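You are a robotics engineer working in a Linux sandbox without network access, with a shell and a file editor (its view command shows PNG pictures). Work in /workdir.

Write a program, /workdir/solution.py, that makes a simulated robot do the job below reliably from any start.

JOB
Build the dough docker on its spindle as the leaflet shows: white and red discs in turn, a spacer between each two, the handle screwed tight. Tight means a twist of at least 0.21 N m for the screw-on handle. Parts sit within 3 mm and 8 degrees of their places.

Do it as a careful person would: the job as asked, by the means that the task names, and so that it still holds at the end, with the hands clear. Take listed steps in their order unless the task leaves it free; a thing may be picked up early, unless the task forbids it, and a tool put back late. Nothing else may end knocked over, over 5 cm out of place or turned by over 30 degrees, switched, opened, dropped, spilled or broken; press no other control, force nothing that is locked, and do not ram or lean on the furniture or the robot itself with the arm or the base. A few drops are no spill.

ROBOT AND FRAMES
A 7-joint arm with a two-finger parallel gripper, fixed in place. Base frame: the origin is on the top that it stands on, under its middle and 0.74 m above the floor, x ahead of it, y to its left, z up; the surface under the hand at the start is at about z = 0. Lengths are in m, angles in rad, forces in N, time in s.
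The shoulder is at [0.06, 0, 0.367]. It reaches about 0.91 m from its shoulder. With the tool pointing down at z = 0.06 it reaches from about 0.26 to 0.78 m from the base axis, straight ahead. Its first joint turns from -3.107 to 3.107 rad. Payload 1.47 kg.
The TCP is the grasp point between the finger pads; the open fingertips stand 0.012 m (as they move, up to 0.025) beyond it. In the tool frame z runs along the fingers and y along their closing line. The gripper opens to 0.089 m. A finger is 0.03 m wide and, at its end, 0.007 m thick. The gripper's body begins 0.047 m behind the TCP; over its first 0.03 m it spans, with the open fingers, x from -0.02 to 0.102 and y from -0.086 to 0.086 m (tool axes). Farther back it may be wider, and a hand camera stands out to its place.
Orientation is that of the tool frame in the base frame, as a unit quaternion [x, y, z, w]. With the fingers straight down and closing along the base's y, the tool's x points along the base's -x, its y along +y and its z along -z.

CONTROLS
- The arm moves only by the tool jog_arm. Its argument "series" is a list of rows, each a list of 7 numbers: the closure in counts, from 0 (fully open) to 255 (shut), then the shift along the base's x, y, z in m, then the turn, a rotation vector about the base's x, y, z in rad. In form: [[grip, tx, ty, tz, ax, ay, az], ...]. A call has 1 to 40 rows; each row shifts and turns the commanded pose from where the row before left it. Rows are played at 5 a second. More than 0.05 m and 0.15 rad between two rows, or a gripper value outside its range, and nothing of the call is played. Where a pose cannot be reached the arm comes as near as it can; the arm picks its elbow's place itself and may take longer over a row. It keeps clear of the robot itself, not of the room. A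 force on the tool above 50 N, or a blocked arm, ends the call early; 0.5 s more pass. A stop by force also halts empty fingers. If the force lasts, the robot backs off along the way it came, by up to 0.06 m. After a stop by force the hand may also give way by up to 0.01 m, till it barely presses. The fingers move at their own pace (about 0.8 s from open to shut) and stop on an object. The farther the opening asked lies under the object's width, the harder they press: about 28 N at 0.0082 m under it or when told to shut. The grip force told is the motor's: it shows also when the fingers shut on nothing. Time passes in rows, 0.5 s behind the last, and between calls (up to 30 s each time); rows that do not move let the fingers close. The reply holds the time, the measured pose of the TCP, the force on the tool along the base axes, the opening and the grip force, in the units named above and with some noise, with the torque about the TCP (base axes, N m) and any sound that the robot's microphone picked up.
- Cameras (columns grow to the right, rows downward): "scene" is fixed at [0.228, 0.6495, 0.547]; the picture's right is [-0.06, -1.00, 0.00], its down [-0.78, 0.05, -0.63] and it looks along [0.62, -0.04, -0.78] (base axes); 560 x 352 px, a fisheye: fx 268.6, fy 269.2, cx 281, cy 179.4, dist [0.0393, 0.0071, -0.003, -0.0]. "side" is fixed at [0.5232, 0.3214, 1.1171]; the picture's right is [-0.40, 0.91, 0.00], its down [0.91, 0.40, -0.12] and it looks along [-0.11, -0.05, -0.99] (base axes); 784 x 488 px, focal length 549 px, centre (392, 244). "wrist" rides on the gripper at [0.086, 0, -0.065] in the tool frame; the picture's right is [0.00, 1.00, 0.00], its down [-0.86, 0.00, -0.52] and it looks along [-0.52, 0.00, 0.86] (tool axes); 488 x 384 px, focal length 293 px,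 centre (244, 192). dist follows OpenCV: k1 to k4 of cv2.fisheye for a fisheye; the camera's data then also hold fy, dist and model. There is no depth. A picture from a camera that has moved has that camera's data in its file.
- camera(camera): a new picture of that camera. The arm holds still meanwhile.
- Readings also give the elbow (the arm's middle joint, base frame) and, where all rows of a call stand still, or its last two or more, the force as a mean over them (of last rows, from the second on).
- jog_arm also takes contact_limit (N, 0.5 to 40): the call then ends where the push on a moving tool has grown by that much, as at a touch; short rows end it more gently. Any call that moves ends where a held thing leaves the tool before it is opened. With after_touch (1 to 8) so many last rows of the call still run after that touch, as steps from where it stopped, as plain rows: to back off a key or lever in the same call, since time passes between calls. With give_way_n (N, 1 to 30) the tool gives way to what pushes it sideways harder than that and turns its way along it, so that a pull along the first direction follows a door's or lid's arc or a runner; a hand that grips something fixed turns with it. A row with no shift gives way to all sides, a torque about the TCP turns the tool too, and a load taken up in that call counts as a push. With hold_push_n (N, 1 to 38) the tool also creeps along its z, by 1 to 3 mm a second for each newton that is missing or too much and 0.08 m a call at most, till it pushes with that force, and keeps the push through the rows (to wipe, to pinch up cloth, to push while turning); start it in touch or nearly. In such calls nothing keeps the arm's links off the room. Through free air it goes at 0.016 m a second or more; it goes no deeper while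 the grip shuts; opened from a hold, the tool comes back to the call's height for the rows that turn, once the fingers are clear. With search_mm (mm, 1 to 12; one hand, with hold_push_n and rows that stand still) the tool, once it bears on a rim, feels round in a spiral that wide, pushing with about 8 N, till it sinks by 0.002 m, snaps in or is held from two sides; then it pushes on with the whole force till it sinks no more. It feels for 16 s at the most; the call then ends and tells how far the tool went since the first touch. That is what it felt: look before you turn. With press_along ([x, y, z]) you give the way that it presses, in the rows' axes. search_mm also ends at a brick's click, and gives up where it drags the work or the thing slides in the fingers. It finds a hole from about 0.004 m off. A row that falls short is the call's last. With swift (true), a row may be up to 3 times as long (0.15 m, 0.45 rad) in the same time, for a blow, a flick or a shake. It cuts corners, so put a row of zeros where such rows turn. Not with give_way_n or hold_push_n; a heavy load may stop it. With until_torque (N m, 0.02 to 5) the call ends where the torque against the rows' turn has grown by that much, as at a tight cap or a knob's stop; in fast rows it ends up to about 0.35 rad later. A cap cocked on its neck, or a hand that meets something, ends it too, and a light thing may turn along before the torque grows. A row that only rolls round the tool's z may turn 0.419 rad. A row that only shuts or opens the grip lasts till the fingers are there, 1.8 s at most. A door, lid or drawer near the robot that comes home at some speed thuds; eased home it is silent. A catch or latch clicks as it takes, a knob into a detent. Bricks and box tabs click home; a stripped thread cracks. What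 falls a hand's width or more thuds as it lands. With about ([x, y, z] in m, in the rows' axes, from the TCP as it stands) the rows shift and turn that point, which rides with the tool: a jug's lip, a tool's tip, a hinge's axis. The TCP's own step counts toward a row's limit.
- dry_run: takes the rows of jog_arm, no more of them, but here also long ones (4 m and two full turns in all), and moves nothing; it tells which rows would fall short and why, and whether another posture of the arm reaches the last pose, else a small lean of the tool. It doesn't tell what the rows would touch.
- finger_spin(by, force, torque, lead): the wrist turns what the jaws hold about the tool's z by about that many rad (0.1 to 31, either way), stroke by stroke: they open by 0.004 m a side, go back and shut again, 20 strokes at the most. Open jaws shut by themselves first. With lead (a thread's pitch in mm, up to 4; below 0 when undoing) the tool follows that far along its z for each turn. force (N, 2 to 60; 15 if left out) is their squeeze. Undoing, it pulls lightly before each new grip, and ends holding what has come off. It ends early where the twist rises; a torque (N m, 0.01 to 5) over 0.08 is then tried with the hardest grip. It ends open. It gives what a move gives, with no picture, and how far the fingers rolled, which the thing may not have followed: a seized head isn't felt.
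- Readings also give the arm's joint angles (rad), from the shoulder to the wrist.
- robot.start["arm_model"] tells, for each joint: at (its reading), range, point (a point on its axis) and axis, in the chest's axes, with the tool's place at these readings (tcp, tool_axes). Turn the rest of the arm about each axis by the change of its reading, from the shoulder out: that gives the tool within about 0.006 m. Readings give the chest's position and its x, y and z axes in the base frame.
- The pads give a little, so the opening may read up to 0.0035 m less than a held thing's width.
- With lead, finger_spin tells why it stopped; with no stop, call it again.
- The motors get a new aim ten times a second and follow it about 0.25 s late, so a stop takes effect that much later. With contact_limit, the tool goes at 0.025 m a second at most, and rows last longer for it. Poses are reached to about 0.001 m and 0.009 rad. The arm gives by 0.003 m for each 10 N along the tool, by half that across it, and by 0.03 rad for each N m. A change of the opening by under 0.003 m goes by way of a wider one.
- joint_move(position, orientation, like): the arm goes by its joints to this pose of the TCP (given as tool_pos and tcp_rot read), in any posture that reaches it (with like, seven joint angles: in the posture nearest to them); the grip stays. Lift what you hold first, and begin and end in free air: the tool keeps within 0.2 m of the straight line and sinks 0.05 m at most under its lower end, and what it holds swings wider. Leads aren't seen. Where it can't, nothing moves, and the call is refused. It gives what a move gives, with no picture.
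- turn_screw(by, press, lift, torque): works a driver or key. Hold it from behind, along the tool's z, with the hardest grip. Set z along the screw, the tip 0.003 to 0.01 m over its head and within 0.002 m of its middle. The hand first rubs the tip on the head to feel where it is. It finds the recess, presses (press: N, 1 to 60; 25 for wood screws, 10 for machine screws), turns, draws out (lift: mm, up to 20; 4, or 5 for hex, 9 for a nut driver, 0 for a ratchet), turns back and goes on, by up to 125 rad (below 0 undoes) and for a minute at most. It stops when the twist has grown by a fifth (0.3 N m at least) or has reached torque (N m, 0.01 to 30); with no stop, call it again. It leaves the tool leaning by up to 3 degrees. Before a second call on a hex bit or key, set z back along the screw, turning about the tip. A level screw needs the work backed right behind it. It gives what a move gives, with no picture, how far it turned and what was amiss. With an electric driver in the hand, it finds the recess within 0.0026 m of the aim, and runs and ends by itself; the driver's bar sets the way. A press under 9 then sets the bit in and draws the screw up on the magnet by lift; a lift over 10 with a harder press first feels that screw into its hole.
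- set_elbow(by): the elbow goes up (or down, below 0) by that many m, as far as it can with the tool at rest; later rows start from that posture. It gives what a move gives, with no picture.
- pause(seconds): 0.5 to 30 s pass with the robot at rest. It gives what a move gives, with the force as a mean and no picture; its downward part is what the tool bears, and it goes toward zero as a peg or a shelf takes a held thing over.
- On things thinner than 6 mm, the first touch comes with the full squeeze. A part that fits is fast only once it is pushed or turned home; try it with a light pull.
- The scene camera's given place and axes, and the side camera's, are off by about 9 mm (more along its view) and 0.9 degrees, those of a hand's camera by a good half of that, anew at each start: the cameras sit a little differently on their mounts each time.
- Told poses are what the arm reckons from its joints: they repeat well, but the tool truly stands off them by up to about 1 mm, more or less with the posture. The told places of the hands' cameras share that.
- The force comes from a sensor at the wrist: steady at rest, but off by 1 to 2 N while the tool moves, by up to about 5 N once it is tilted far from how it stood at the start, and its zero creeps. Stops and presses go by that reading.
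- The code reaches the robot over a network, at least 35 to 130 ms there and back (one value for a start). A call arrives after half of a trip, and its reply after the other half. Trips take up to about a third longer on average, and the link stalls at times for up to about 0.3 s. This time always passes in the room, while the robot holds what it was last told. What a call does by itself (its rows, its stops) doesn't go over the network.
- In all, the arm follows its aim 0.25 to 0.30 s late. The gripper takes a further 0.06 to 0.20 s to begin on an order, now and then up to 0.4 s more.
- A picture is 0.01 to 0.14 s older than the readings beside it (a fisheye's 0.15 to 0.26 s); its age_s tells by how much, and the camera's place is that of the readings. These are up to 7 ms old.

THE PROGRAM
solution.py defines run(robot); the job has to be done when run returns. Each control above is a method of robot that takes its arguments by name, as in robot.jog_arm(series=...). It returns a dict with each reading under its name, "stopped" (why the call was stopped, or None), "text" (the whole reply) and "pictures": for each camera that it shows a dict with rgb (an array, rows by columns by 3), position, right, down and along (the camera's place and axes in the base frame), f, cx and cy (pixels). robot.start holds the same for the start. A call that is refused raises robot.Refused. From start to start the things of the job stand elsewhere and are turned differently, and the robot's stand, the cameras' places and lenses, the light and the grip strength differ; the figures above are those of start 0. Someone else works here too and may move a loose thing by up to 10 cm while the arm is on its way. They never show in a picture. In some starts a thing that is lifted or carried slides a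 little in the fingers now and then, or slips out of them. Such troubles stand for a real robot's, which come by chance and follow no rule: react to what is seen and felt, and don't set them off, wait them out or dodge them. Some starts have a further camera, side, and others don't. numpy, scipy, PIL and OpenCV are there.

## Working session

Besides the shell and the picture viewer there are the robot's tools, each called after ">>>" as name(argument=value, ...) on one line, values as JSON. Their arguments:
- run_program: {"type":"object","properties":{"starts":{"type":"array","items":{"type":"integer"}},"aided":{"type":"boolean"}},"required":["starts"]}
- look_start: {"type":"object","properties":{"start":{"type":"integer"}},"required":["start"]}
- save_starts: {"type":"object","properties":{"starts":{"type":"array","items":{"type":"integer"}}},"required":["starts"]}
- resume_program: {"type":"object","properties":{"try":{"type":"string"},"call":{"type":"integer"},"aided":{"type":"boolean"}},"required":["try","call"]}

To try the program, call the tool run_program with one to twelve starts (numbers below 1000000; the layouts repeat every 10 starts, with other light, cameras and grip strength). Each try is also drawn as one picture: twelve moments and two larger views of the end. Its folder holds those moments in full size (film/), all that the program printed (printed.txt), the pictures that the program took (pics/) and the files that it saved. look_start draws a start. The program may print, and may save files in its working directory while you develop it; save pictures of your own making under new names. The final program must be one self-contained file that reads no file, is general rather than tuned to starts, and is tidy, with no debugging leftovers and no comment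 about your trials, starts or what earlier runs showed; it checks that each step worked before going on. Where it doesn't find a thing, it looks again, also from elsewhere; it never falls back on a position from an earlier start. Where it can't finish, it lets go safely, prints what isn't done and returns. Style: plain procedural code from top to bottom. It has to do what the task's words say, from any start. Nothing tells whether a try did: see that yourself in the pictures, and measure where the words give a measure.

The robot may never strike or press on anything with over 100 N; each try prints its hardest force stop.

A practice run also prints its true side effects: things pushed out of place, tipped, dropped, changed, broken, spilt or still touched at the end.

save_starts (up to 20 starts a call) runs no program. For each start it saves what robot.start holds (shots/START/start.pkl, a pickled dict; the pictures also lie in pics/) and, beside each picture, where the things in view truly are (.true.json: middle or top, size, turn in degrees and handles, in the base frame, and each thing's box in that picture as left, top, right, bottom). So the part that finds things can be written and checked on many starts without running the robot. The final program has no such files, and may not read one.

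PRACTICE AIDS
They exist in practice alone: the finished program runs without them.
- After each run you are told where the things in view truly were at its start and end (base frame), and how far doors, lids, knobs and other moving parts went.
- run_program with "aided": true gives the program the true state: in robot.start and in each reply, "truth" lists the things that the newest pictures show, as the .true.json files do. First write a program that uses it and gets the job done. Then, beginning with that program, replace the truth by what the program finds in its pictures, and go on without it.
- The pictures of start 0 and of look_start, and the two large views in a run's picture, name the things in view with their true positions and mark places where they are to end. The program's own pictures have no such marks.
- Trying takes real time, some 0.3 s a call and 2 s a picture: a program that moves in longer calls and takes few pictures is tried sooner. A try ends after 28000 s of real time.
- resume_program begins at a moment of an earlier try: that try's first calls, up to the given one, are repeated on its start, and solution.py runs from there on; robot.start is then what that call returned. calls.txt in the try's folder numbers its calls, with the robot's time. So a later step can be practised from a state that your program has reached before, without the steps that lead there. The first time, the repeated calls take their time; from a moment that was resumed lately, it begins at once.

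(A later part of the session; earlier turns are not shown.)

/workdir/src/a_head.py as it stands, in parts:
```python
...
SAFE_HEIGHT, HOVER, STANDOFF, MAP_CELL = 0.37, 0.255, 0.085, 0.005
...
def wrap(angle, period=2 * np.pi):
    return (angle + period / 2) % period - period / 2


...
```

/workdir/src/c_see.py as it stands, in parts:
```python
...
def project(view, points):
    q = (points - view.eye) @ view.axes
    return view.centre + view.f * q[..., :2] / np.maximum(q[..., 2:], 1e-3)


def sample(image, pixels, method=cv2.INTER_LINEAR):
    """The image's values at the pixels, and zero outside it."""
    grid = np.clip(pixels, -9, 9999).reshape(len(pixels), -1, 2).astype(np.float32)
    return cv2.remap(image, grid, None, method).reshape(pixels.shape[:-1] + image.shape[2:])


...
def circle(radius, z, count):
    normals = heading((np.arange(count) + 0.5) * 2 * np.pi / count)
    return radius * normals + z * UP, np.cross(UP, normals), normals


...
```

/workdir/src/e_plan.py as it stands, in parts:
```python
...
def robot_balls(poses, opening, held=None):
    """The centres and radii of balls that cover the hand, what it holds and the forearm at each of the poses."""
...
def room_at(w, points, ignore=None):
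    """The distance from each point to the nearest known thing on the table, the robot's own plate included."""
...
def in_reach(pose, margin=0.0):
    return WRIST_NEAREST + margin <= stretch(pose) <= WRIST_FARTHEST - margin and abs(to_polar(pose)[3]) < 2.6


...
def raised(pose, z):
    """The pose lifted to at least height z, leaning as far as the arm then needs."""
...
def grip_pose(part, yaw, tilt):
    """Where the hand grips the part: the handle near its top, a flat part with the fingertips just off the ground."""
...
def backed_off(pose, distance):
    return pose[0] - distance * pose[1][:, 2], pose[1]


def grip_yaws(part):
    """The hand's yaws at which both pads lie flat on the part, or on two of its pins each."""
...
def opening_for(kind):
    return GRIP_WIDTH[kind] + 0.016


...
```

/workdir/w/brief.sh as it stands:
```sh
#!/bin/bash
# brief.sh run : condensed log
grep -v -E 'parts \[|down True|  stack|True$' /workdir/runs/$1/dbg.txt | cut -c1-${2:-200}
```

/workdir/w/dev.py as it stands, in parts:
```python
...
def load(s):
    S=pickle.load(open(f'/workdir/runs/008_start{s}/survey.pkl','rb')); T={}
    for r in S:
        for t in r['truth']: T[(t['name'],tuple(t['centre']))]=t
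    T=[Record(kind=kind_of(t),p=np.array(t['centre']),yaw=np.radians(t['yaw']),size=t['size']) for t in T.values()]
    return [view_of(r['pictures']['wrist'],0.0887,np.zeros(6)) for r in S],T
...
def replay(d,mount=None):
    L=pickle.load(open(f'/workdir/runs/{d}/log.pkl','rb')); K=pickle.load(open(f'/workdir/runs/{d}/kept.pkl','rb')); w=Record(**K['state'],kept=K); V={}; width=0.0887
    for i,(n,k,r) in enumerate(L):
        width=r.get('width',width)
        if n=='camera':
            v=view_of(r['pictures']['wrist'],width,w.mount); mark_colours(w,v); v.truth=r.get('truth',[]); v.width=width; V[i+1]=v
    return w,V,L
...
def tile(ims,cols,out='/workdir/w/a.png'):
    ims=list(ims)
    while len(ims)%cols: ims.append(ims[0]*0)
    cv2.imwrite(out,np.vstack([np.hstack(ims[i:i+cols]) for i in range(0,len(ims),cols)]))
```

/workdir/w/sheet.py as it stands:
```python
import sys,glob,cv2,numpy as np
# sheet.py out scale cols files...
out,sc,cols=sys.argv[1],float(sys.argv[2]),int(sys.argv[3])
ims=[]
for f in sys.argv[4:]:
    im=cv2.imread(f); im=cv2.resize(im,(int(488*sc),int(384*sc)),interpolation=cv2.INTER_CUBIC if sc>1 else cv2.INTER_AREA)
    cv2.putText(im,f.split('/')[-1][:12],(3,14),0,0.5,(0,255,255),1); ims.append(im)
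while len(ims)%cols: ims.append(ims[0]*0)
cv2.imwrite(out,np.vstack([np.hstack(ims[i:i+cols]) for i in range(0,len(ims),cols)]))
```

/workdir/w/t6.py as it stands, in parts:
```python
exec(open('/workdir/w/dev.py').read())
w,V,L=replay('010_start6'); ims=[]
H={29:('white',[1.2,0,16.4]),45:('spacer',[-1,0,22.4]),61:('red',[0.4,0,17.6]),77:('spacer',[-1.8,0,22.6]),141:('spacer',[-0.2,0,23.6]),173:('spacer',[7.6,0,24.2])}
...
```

```bash
cd /workdir; w/brief.sh 011_start1 | tail -34 | head -22; echo; w/brief.sh 011_start5 | tail -22 | head -14; for s in 1 9 5 7; do grep -E 'held|down False' runs/011_start$s/dbg.txt | cut -c1-150; echo; done
```

```text
[129] pick red [ 0.3302 -0.4937  0.0054] twist -0.20 tilt 0.00 room 0.033 cost 0.00 False
[134]   at grip: off [ 0.502  -0.2066  0.4198] [0.2, -0.2, 0.3]
[135]   closed 0.0565 [0.2, -0.2, 0.3]
[138]   held [ 0.7725 -0.038  16.5954] change [ 1.1205 -0.038  -1.1082] [-0.   0.2  0.4] score 0.60 share 0.95
[138]   spindle [-0.3138  0.195  -0.1956] [ 0.01 -0.   -0.04] score 0.68 share 0.95
[145] pick spacer [ 0.1582 -0.1486  0.0037] twist -0.00 tilt -0.20 room 0.014 cost 0.20 False
[150]   at grip: off [ 0.0201 -0.4723 -0.2953] [0.1, -0.1, 0.0]
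[151]   closed 0.0315 [1.0, 0.4, 5.9]
[154]   held [ 6.2448 -0.0472 23.5542] change [-2.3607 -0.0472  1.7391] [-0.2 -1.2  0.1] score 0.64 share 0.85
[154]   spindle [ 0.3531 -0.5267 -0.3003] [-0.12  0.03 -0.41] score 0.65 share 0.76
[161] pick white [ 0.3588 -0.3481  0.0052] twist -1.40 tilt 0.00 room 0.021 cost 0.03 False
[166]   at grip: off [ 0.0535  0.1048 -0.8424] [0.2, -0.2, 0.0]
[167]   closed 0.0565 [0.2, -0.2, 0.2]
[170]   held [ 1.0249 -0.0012 15.331 ] change [ 0.9103 -0.0012 -1.1103] [-0.6 -0.2 -0.2] score 0.50 share 0.92
[170]   spindle [-0.8294 -0.0357 -0.5942] [ 0.03 -0.1   0.05] score 0.64 share 0.97
[183] pick spacer [ 0.0978 -0.2542  0.0045] twist 0.00 tilt 0.00 room 0.031 cost 0.00 False
[188]   at grip: off [-0.1904 -0.1058 -0.2826] [0.0, -0.1, 0.0]
[189]   closed 0.032 [0.1, 0.0, 0.2]
[192]   held [-1.7306 -0.0365 21.6589] change [-1.6535 -0.0365  0.5697] [-0.1 -1.9 -0. ] score 0.60 share 0.86
[192]   spindle [-0.8126 -0.2668 -0.5003] [-0.01 -0.07 -0.07] score 0.62 share 0.99
[199] pick red [ 0.3894 -0.7333  0.0056] twist -0.27 tilt 0.55 room 0.022 cost 0.56 False
[204]   at grip: off [ 0.02   -0.6952  0.0358] [0.0, -0.3, 0.2]

[125]   spindle [-0.1741  0.2052  0.7803] [-0.12  0.18 -0.11] score 0.72 share 1.00
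[132] pick spacer [0.2309 0.6649 0.0043] twist 0.26 tilt 0.00 room 0.023 cost 0.01 False
[137]   at grip: off [0.3338 0.0625 0.0415] [0.0, 0.3, -0.2]
[138]   closed 0.0307 [0.2, 0.3, -0.2]
[141]   held [-1.6166 -0.1919 22.8535] change [-1.5573 -0.1919  1.4402] [-0.2 -1.9 -0. ] score 0.74 share 0.83
[141]   spindle [ 0.3859 -0.769  -0.65  ] [0.14 0.1  0.07] score 0.84 share 0.97
[144]    ! jog_arm [0.2205, 0.4197, 0.1927] 0.0307 [0.1, 0.2, 0.5] stopped in row 2: the force on the tool changed by as much as was asked; the commanded pose now lies on the row's line, as far along 
[144]   down False z 0.1676 of 0.1655 off [0.3318 1.0226] [0.1, 0.2, 0.5] 0.0307
[148] pick white [0.162  0.1748 0.0056] twist -1.13 tilt -0.20 room 0.001 cost 2.62 False
[151] pick white [0.1627 0.1758 0.0065] twist 2.04 tilt 0.90 room 0.003 cost 1.27 False
[154] pick white [0.1624 0.1757 0.0059] twist -1.13 tilt -0.20 room 0.001 cost 2.61 False
[157] pick white [0.163  0.1756 0.0068] twist 2.04 tilt 0.90 room 0.003 cost 1.26 False
[160] pick white [0.1622 0.1756 0.0059] twist -1.13 tilt -0.20 room 0.001 cost 2.61 False
[163] pick white [0.163  0.176  0.0069] twist 2.04 tilt 0.90 room 0.003 cost 1.26 False
[30]   held [-0.033  -0.1394 16.9002] change [-0.1048 -0.1394 -0.22  ] [-0.7 -0.7 -0.3] score 0.48 share 0.95
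[46]   held [-1.5887 -0.0655 21.9511] change [-1.2601 -0.0655  0.4132] [-0.3 -1.9 -0. ] score 0.59 share 0.85
[62]   held [ 0.9325 -0.1391 16.023 ] change [ 0.9907 -0.1391 -1.5119] [0.  0.2 0.6] score 0.60 share 0.95
[90]   held [ 0.7501  0.0047 22.874 ] change [-1.5587  0.0047  0.8383] [ 0.  -1.5 -0. ] score 0.60 share 0.85
[106]   held [ 0.1708  0.0923 16.4845] change [-0.2661  0.0923 -0.4288] [ 0.7  0.1 -0.2] score 0.45 share 0.95
[122]   held [-1.3622  0.0043 21.4481] change [-0.6231  0.0043  0.1189] [-0.1 -1.8 -0. ] score 0.65 share 0.84
[138]   held [ 0.7725 -0.038  16.5954] change [ 1.1205 -0.038  -1.1082] [-0.   0.2  0.4] score 0.60 share 0.95
[154]   held [ 6.2448 -0.0472 23.5542] change [-2.3607 -0.0472  1.7391] [-0.2 -1.2  0.1] score 0.64 share 0.85
[170]   held [ 1.0249 -0.0012 15.331 ] change [ 0.9103 -0.0012 -1.1103] [-0.6 -0.2 -0.2] score 0.50 share 0.92
[192]   held [-1.7306 -0.0365 21.6589] change [-1.6535 -0.0365  0.5697] [-0.1 -1.9 -0. ] score 0.60 share 0.86

[29]   held [ 0.864  -0.0653 15.7383] change [ 0.5957 -0.0653 -1.4148] [-0.5  0.2  0.4] score 0.56 share 0.95
[45]   held [-1.8209 -0.091  21.5683] change [-2.0974 -0.091   0.5456] [ 0.2 -2.1  0. ] score 0.67 share 0.85
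[61]   held [-0.608  -0.1379 16.5512] change [-0.6636 -0.1379 -0.9778] [-0.1  0.2  0.2] score 0.49 share 0.95
[77]   held [-2.5903 -0.0464 22.9998] change [-2.5444 -0.0464  1.4735] [-0.1 -2.3 -0. ] score 0.76 share 0.87
[93]   held [-0.1332 -0.0359 16.4352] change [-0.7011 -0.0359 -0.7358] [ 0.5 -0.3  0.3] score 0.57 share 0.95
[109]   held [-2.1315 -0.0625 22.5749] change [-2.6296 -0.0625  1.2882] [-0.4 -2.1 -0. ] score 0.72 share 0.84
[125]   held [ 0.9404  0.0459 15.6542] change [ 1.1869  0.0459 -1.989 ] [-0.8 -0.2 -0.4] score 0.66 share 0.95
[141]   held [-1.9572  0.0053 22.9579] change [-2.1884  0.0053  1.2999] [-0.2 -2.  -0. ] score 0.72 share 0.85
[157]   held [ 0.0191 -0.0869 20.8738] change [-2.8873 -0.0869  1.4595] [-0.1  0.2  0.1] score 0.62 share 0.97
[173]   held [-10.7519  -0.0412  22.5419] change [-1.1074 -0.0412  0.4469] [-0.1 -1.9 -0.1] score 0.82 share 0.88

[29]   held [ 0.9769 -0.1101 16.2606] change [ 1.1964 -0.1101 -0.962 ] [-0.3 -0.1 -0.4] score 0.55 share 0.95
[45]   held [-1.0526 -0.2576 22.6364] change [-1.2993 -0.2576  1.0876] [ 0.2 -1.9  0. ] score 0.72 share 0.83
[61]   held [ 0.6136 -0.1981 16.5738] change [ 1.0683 -0.1981 -1.179 ] [-0.5  0.4  0.2] score 0.60 share 0.95
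[77]   held [-0.9238 -0.2126 21.7423] change [-0.8212 -0.2126  0.4587] [ 0.2 -1.8  0. ] score 0.69 share 0.86
[93]   held [ 0.6186  0.0002 17.4578] change [ 0.8904  0.0002 -0.6729] [-0.6  0.1 -0.3] score 0.59 share 0.95
[109]   held [-1.5627 -0.1821 22.437 ] change [-1.4758 -0.1821  1.2033] [ 0.2 -1.7  0. ] score 0.73 share 0.87
[125]   held [ 0.9437 -0.1856 16.4206] change [ 0.5293 -0.1856 -0.9859] [0.1 0.4 0.4] score 0.63 share 0.95
[141]   held [-1.6166 -0.1919 22.8535] change [-1.5573 -0.1919  1.4402] [-0.2 -1.9 -0. ] score 0.74 share 0.83
[144]   down False z 0.1676 of 0.1655 off [0.3318 1.0226] [0.1, 0.2, 0.5] 0.0307

[37]   held [ 0.6686  0.1085 16.4667] change [ 0.5731  0.1085 -0.8053] [ 0.1 -0.4  0.1] score 0.54 share 0.96
[53]   held [-1.468  -0.0058 22.1182] change [-1.6531 -0.0058  1.2296] [-0.  -1.7 -0. ] score 0.71 share 0.86
[69]   held [ 0.5881  0.1577 16.5782] change [ 0.4006  0.1577 -0.6186] [-0.2 -0.  -0. ] score 0.68 share 0.95
[85]   held [-2.2016  0.0239 22.1331] change [-1.9081  0.0239  1.1366] [-0.  -1.6 -0. ] score 0.68 share 0.83
[101]   held [ 0.4307  0.2056 15.7913] change [ 0.9929  0.2056 -1.2941] [ 0.2  0.1 -0. ] score 0.64 share 0.95
[117]   held [-2.5217  0.0003 22.2872] change [-1.5976  0.0003  0.7989] [-0.1 -2.  -0. ] score 0.79 share 0.85
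[133]   held [ 0.9949  0.047  14.3511] change [ 0.6635  0.047  -3.5978] [-2.4  0.1  0.4] score 0.65 share 0.94
[149]   held [-0.0225 -0.001  24.09  ] change [-2.0413 -0.001   1.3457] [ 0.  -2.4 -0. ] score 0.70 share 0.84
[165]   held [-8.5652  0.0614 22.218 ] change [-1.0313  0.0614  3.5667] [ -0.9 -12.1   0.2] score 0.58 share 0.98
[181]   held [ 5.9143  0.0763 23.2956] change [-1.8872  0.0763  1.2432] [ 0.5 -1.6 -0.2] score 0.62 share 0.85
[197]   held [-0.0216 -0.0218 17.2411] change [ 0.0049 -0.0218 -1.3251] [ 0.5 -0.4  0.1] score 0.64 share 0.96
[225]   held [-0.8605  0.0918 19.2404] change [-0.9341  0.0918 -2.8634] [-0.  3.  0.] score 0.33 share 0.30
[227]   down False z 0.2326 of 0.2105 off [0.6185 0.5696] [-1.1, -0.1, 0.2] 0.0259
```

```bash
cd /workdir; w/brief.sh 011_start7 | tail -46 | head -15; w/brief.sh 011_start1 | tail -13 | head -8; python - <<'E'
import pickle
L=pickle.load(open('/workdir/runs/011_start7/log.pkl','rb'))
for i in range(224,len(L)):
    n,k,r=L[i]; print(i+1,n,r.get('tool_pos'),r.get('ft_torque'),[(t['centre'],t['yaw'],t['tilt'],t['foot_top_z']) for t in r.get('truth',[]) if 'handle' in t['name']])
print(L[229][2]['text'])
E
ls runs/011_start7/pics/*wrist.png | tail -6; python w/sheet.py w/a.png 1.3 3 $(ls runs/011_start7/pics/*wrist.png | tail -6)
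```

```text
[177]   at grip: off [-0.2038 -0.1332 -0.0371] [-0.2, -0.1, 0.6]
[178]   closed 0.0315 [-0.3, 0.2, 0.6]
[181]   held [ 5.9143  0.0763 23.2956] change [-1.8872  0.0763  1.2432] [ 0.5 -1.6 -0.2] score 0.62 share 0.85
[181]   spindle [-0.8543  1.1627 -1.2867] [-0.08  0.08  0.08] score 0.57 share 0.77
[188] pick red [ 0.4876 -0.5934  0.0055] twist 0.09 tilt 0.10 room 0.039 cost 0.10 False
[193]   at grip: off [0.1193 0.0884 0.1349] [-0.1, 0.1, 0.4]
[194]   closed 0.0563 [-0.1, 0.2, 0.5]
[197]   held [-0.0216 -0.0218 17.2411] change [ 0.0049 -0.0218 -1.3251] [ 0.5 -0.4  0.1] score 0.64 share 0.96
[197]   spindle [ 0.0737 -0.4903  0.1775] [ 0.03  0.14 -0.03] score 0.71 share 1.00
[204] pick handle [ 0.1615 -0.1923  0.0386] twist 0.40 tilt -0.10 room 0.035 cost 0.61 False
[209]   at grip: off [-0.3149 -0.496   0.1618] [0.2, -0.1, 0.1]
[210]   closed 0.0259 [-0.1, -0.1, -0.3]
[211]   set aside at [ 0.3762 -0.0491  0.    ] 0
[213]    ! jog_arm [0.3766, -0.0486, 0.0639] 0.0259 [-0.1, 0.2, 0.3] stopped in row 3: the force on the tool changed by as much as was asked; the commanded pose now lies on the row's line, as far alon
[221]   at grip: off [ 0.0803 -0.7015  0.1038] [-0.4, 0.1, 0.2]
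[204]   at grip: off [ 0.02   -0.6952  0.0358] [0.0, -0.3, 0.2]
[205]   closed 0.038 [0.0, 0.2, 6.9]
[213]   at grip: off [-0.0204 -0.5057  0.5894] [0.1, 0.0, 0.2]
[214]   closed 0.038 [0.2, 0.3, 7.5]
[222]   at grip: off [-0.2742 -0.2053  0.1026] [0.2, 0.0, 0.0]
[223]   closed 0.038 [0.2, 0.5, 6.9]
[229] pick red [ 0.3926 -0.7392  0.0043] twist -0.26 tilt 0.70 room 0.010 cost 0.82 False
[234]   at grip: off [-0.2277 -0.2546 -0.122 ] [0.2, -0.2, -0.1]
225 camera None None [([0.353, -0.254, 0.293], 113.0, 0, [0.255, 0.332])]
226 jog_arm [0.354, -0.2556, 0.2912] [0.0, -0.02, -0.01] [([0.353, -0.254, 0.268], 112.0, 3, [0.229, 0.308])]
227 jog_arm [0.3543, -0.2553, 0.2886] [0.02, -0.11, -0.02] [([0.354, -0.254, 0.266], 112.0, 3, [0.226, 0.305])]
228 finger_spin [0.3545, -0.2579, 0.2868] [0.02, -0.04, -0.02] [([0.353, -0.254, 0.254], 162.0, 0, [0.215, 0.292])]
229 finger_spin [0.3553, -0.2588, 0.284] [-0.01, -0.13, -0.03] [([0.353, -0.254, 0.25], -19.0, 0, [0.212, 0.289])]
230 finger_spin [0.354, -0.2581, 0.2817] [-0.01, -0.12, -0.02] [([0.353, -0.255, 0.249], -56.0, 0, [0.211, 0.288])]
231 finger_spin [0.3538, -0.2576, 0.2814] [0.03, -0.07, -0.02] [([0.353, -0.255, 0.249], -61.0, 0, [0.211, 0.288])]
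232 jog_arm [0.3538, -0.2576, 0.2814] [0.01, -0.07, -0.02] [([0.353, -0.255, 0.249], -61.0, 0, [0.211, 0.288])]
233 jog_arm [0.3535, -0.2568, 0.3509] [-0.02, -0.12, -0.02] [([0.353, -0.255, 0.249], -61.0, 0, [0.211, 0.288])]
234 camera None None [([0.353, -0.255, 0.249], -61.0, 0, [0.211, 0.288])]
clock: 556.8
tool_pos: [0.354, -0.2581, 0.2817]
tcp_rot: [0.956, 0.292, 0.016, -0.017]
ft_force: [-0.9, 0.0, -0.2]
mean force: [-0.99, 0.01, -0.22]
ft_torque: [-0.01, -0.12, -0.02]
width: 0.0403
grasp_force: 0.0
joint angles: [-0.23, -0.223, -0.494, 2.384, -0.072, 0.97, -1.264]
elbow: [0.035, -0.0199, 0.6631]
chest position: [-0.0001, 0.0001, 0.3671]
chest axes: [[1.0, 0.0, 0.0], [0.0, 1.0, 0.0], [0.0, 0.0, 1.0]]
fingers rolled: 6.754
strokes: 5
stopped: the twist at the wrist rose to the torque asked for
runs/011_start7/pics/230_wrist.png
runs/011_start7/pics/237_wrist.png
runs/011_start7/pics/240_wrist.png
runs/011_start7/pics/253_wrist.png
runs/011_start7/pics/261_wrist.png
runs/011_start7/pics/273_wrist.png
```

View /workdir/w/a.png

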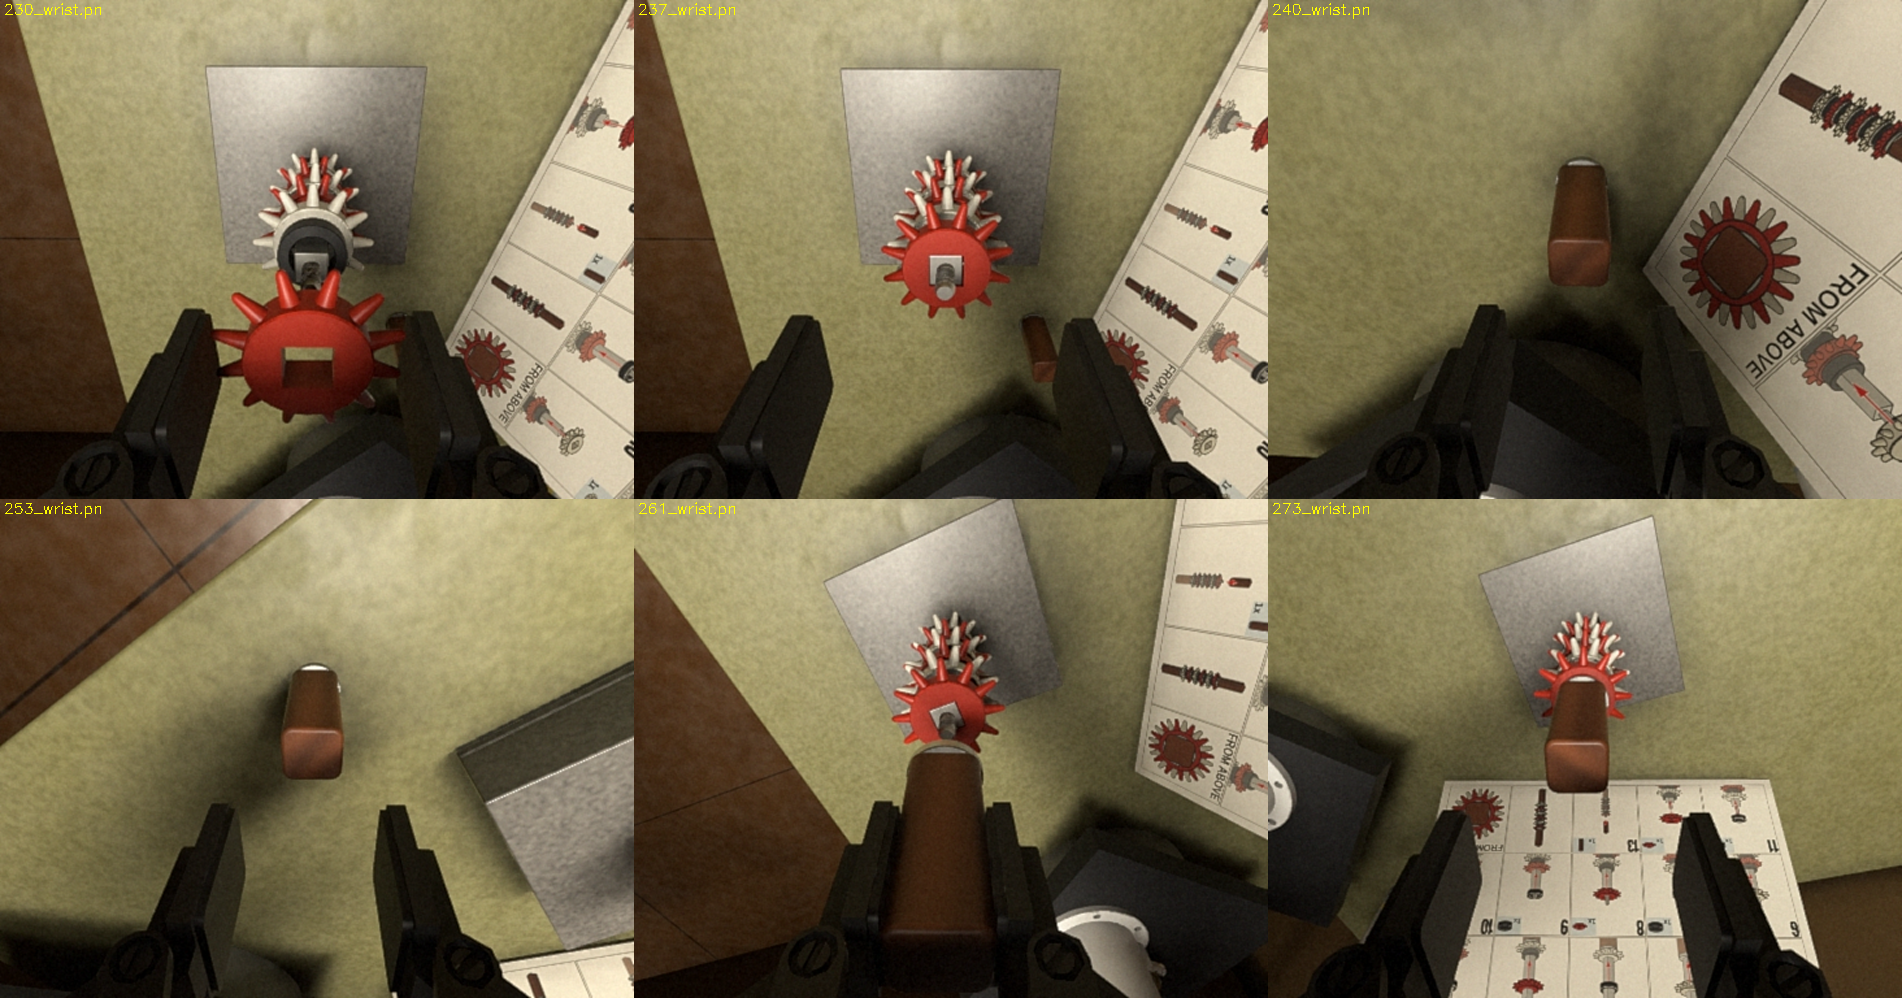

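```bash
cd /workdir; cat > w/t7.py <<'E'
exec(open('/workdir/w/dev.py').read())
for d,xy in [('011_start5',(0.163,0.176)),('011_start5',(0.164,0.083)),('011_start9',(0.155,0.084))]:
    w,V,L=replay(d); part=min(w.parts,key=lambda p:np.linalg.norm(p.pose[0][:2]-xy)); w.parts=[part]
    print(d,part.kind,part.pose[0],'leaflet',w.leaflet)
    for tilt in (0,-0.1,-0.2,-0.28,-0.36,-0.45,-0.55,-0.7,0.2,0.36,0.55):
        out=[]
        for yaw in grip_yaws(part):
            pose=grip_pose(part,yaw,tilt); way=[backed_off(pose,x) for x in (0,0.02,0.05,STANDOFF)]; ok=all(in_reach(s,0.003) for s in way)
            way+=[raised(way[-1],z) for z in (0.15,0.2,0.25)]
            c,r=robot_balls(way,opening_for(part.kind)); room=room_at(w,c,part)-r; k=np.unravel_index(room.argmin(),room.shape)
            out.append((round(float(room.min()*1000)),round(float(wrap(yaw)),2),ok,round(float(min(map(stretch,way[:4]))),3),int(k[0]),c[k].round(3).tolist()))
        print(' ',tilt,sorted(out)[::-1][:2])
E
python w/t7.py
```

```text
011_start5 white [0.1619 0.1751 0.0058] leaflet [0.0392 0.4514 3.38  ]
  0 [(-4, -0.09, False, 0.127, 0, [0.164, 0.153, 0.1]), (-12, 0.44, False, 0.127, 0, [0.156, 0.197, 0.1])]
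  -0.1 [(2, -0.09, False, 0.145, 0, [0.151, 0.133, 0.039]), (-8, 0.44, False, 0.157, 0, [0.135, 0.208, 0.013])]
  -0.2 [(1, -0.09, True, 0.166, 0, [0.146, 0.136, 0.015]), (-9, 0.44, True, 0.184, 0, [0.134, 0.207, 0.015])]
  -0.28 [(-1, -0.09, True, 0.183, 0, [0.144, 0.136, 0.016]), (-10, 0.44, True, 0.205, 0, [0.132, 0.206, 0.016])]
  -0.36 [(-2, -0.09, True, 0.202, 0, [0.143, 0.136, 0.018]), (-10, 0.44, True, 0.225, 0, [0.131, 0.206, 0.018])]
  -0.45 [(-3, -0.09, True, 0.225, 0, [0.143, 0.136, 0.02]), (-10, 0.44, True, 0.248, 0, [0.131, 0.205, 0.02])]
  -0.55 [(-2, -0.09, True, 0.25, 0, [0.144, 0.136, 0.022]), (-10, 0.44, True, 0.274, 0, [0.131, 0.206, 0.022])]
  -0.7 [(0, -0.09, True, 0.288, 0, [0.145, 0.136, 0.024]), (-9, 0.44, True, 0.314, 0, [0.133, 0.206, 0.024])]
  0.2 [(-4, 3.06, True, 0.166, 0, [0.087, 0.182, 0.12]), (-9, -2.7, True, 0.184, 0, [0.134, 0.207, 0.015])]
  0.36 [(-2, 3.06, True, 0.202, 0, [0.143, 0.136, 0.018]), (-10, -2.7, False, 0.225, 0, [0.131, 0.206, 0.018])]
  0.55 [(-2, 3.06, True, 0.25, 0, [0.144, 0.136, 0.022]), (-10, -2.7, False, 0.274, 0, [0.131, 0.206, 0.022])]
011_start5 red [0.1633 0.0816 0.0056] leaflet [0.0392 0.4514 3.38  ]
  0 [(-1, -0.01, False, 0.057, 0, [0.167, 0.06, 0.1]), (-23, 3.13, False, 0.057, 0, [0.069, 0.083, 0.101])]
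  -0.1 [(7, -0.01, False, 0.086, 0, [0.155, 0.038, 0.039]), (-19, 0.51, False, 0.091, 0, [0.139, 0.139, 0.079])]
  -0.2 [(5, -0.01, False, 0.115, 0, [0.151, 0.041, 0.015]), (-15, 0.51, False, 0.122, 0, [0.143, 0.142, 0.079])]
  -0.28 [(3, -0.01, False, 0.137, 0, [0.148, 0.041, 0.016]), (-15, 0.51, False, 0.144, 0, [0.131, 0.11, 0.016])]
  -0.36 [(2, -0.01, False, 0.16, 0, [0.148, 0.041, 0.018]), (-16, 0.51, True, 0.167, 0, [0.13, 0.11, 0.018])]
  -0.45 [(2, -0.01, True, 0.185, 0, [0.147, 0.041, 0.02]), (-16, 0.51, True, 0.191, 0, [0.13, 0.109, 0.02])]
  -0.55 [(2, -0.01, True, 0.213, 0, [0.148, 0.041, 0.021]), (-15, 0.51, True, 0.217, 0, [0.13, 0.11, 0.021])]
  -0.7 [(4, -0.01, True, 0.255, 0, [0.15, 0.041, 0.024]), (-14, 0.51, True, 0.257, 0, [0.132, 0.111, 0.024])]
  0.2 [(-4, 3.13, False, 0.115, 0, [0.088, 0.082, 0.12]), (-15, -2.63, False, 0.122, 0, [0.143, 0.142, 0.079])]
  0.36 [(2, 3.13, False, 0.16, 0, [0.148, 0.041, 0.018]), (-16, 2.61, False, 0.141, 0, [0.129, 0.054, 0.018])]
  0.55 [(2, 3.13, False, 0.213, 0, [0.148, 0.041, 0.021]), (-15, -2.63, False, 0.217, 0, [0.13, 0.11, 0.021])]
011_start9 red [0.1555 0.0847 0.0056] leaflet [0.046  0.4745 3.1241]
  0 [(-10, 0.05, False, 0.053, 0, [0.158, 0.107, 0.1]), (-23, -3.09, False, 0.053, 0, [0.062, 0.08, 0.101])]
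  -0.1 [(-3, 0.05, False, 0.082, 0, [0.146, 0.128, 0.039]), (-24, -0.47, False, 0.071, 0, [0.134, 0.026, 0.079])]
  -0.2 [(-4, 0.05, False, 0.112, 0, [0.141, 0.125, 0.015]), (-20, -0.47, False, 0.094, 0, [0.138, 0.024, 0.079])]
  -0.28 [(-6, 0.05, False, 0.133, 0, [0.139, 0.125, 0.016]), (-21, -0.47, False, 0.115, 0, [0.124, 0.055, 0.016])]
  -0.36 [(-7, 0.05, False, 0.156, 0, [0.138, 0.125, 0.018]), (-22, -0.47, False, 0.138, 0, [0.123, 0.055, 0.018])]
  -0.45 [(-8, 0.05, True, 0.182, 0, [0.138, 0.125, 0.02]), (-22, -0.47, True, 0.164, 0, [0.123, 0.055, 0.02])]
  -0.55 [(-7, 0.05, True, 0.21, 0, [0.139, 0.125, 0.021]), (-22, -0.47, True, 0.193, 0, [0.124, 0.055, 0.021])]
  -0.7 [(-5, 0.05, True, 0.252, 0, [0.14, 0.125, 0.024]), (-21, -0.47, True, 0.237, 0, [0.125, 0.055, 0.024])]
  0.2 [(-4, -3.09, False, 0.112, 0, [0.141, 0.125, 0.015]), (-20, 2.67, False, 0.094, 0, [0.138, 0.024, 0.079])]
  0.36 [(-7, -3.09, False, 0.156, 0, [0.138, 0.125, 0.018]), (-22, 2.67, False, 0.138, 0, [0.123, 0.055, 0.018])]
  0.55 [(-7, -3.09, False, 0.21, 0, [0.139, 0.125, 0.021]), (-22, 2.67, True, 0.193, 0, [0.124, 0.055, 0.021])]
```

View /workdir/runs/011_start9/film.png

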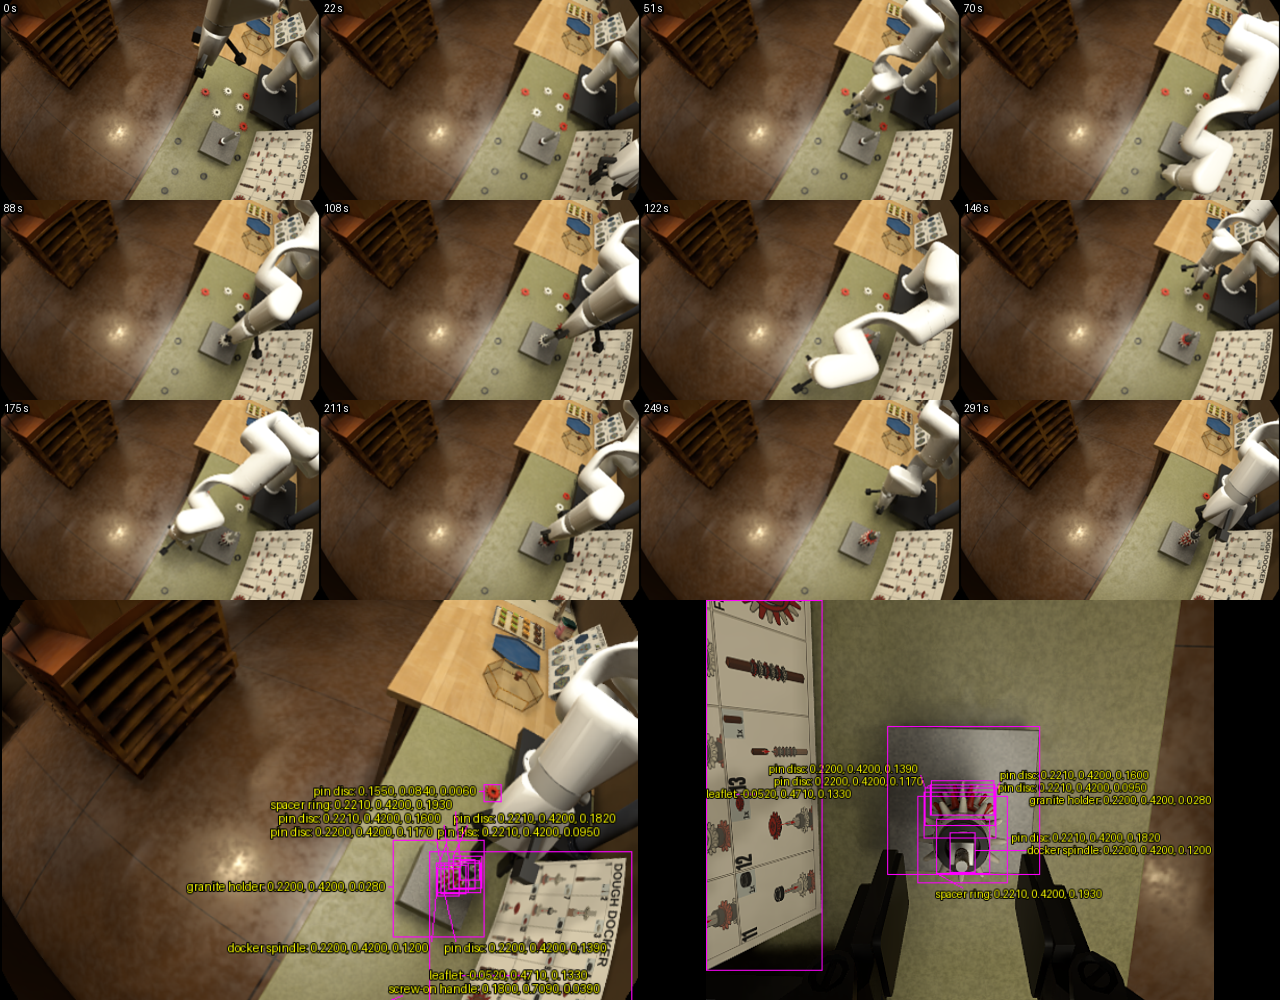

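```bash
cd /workdir; cat > w/t8.py <<'E'
exec(open('/workdir/w/dev.py').read())
ims=[]
for d in ['011_start5','011_start9','011_start7','010_start6','011_start1']:
  try: w,V,L=replay(d)
  except Exception as e: continue
  c=[]
  for i,v in V.items():
    P=np.array([[0.12,0,0.03],[0.12,0.1,0.03],[0,-0.12,0.03],[0.0,0.2,0.03]]); px=project(v,P); vis=sample(v.clear,px).sum()
    el=v.eye[2]/max(np.linalg.norm(v.eye[:2]-[0,0.04])-0.15,0.01)
    if vis>=1: c.append((el,i))
  for el,i in sorted(c)[:3]:
    v=V[i]; im=(255*(v.image[:,:,::-1].clip(0,255)/255)**0.45).astype(np.uint8); im=cv2.resize(im,None,fx=1.3,fy=1.3)
    for z,col in((0.1,(0,255,0)),(0.06,(0,255,255))):
        C=np.array([[0.14,-0.13,z],[0.14,0.21,z],[-0.14,0.21,z],[-0.14,-0.13,z],[0.14,-0.13,z]])
        for p in project(v,np.vstack([np.linspace(a,b,30) for a,b in zip(C,C[1:])])).clip(-99,999): cv2.circle(im,tuple((p*1.3).astype(int).tolist()),1,col,-1)
    for p in project(v,circle(0.12,0,80)[0]).clip(-99,999): cv2.circle(im,tuple((p*1.3).astype(int).tolist()),1,(0,0,255),-1)
    cv2.putText(im,f'{d} {i}',(3,14),0,0.5,(0,255,255),1); ims.append(im)
tile(ims[:9],3)
E
python w/t8.py
```

```text
(no output)
```

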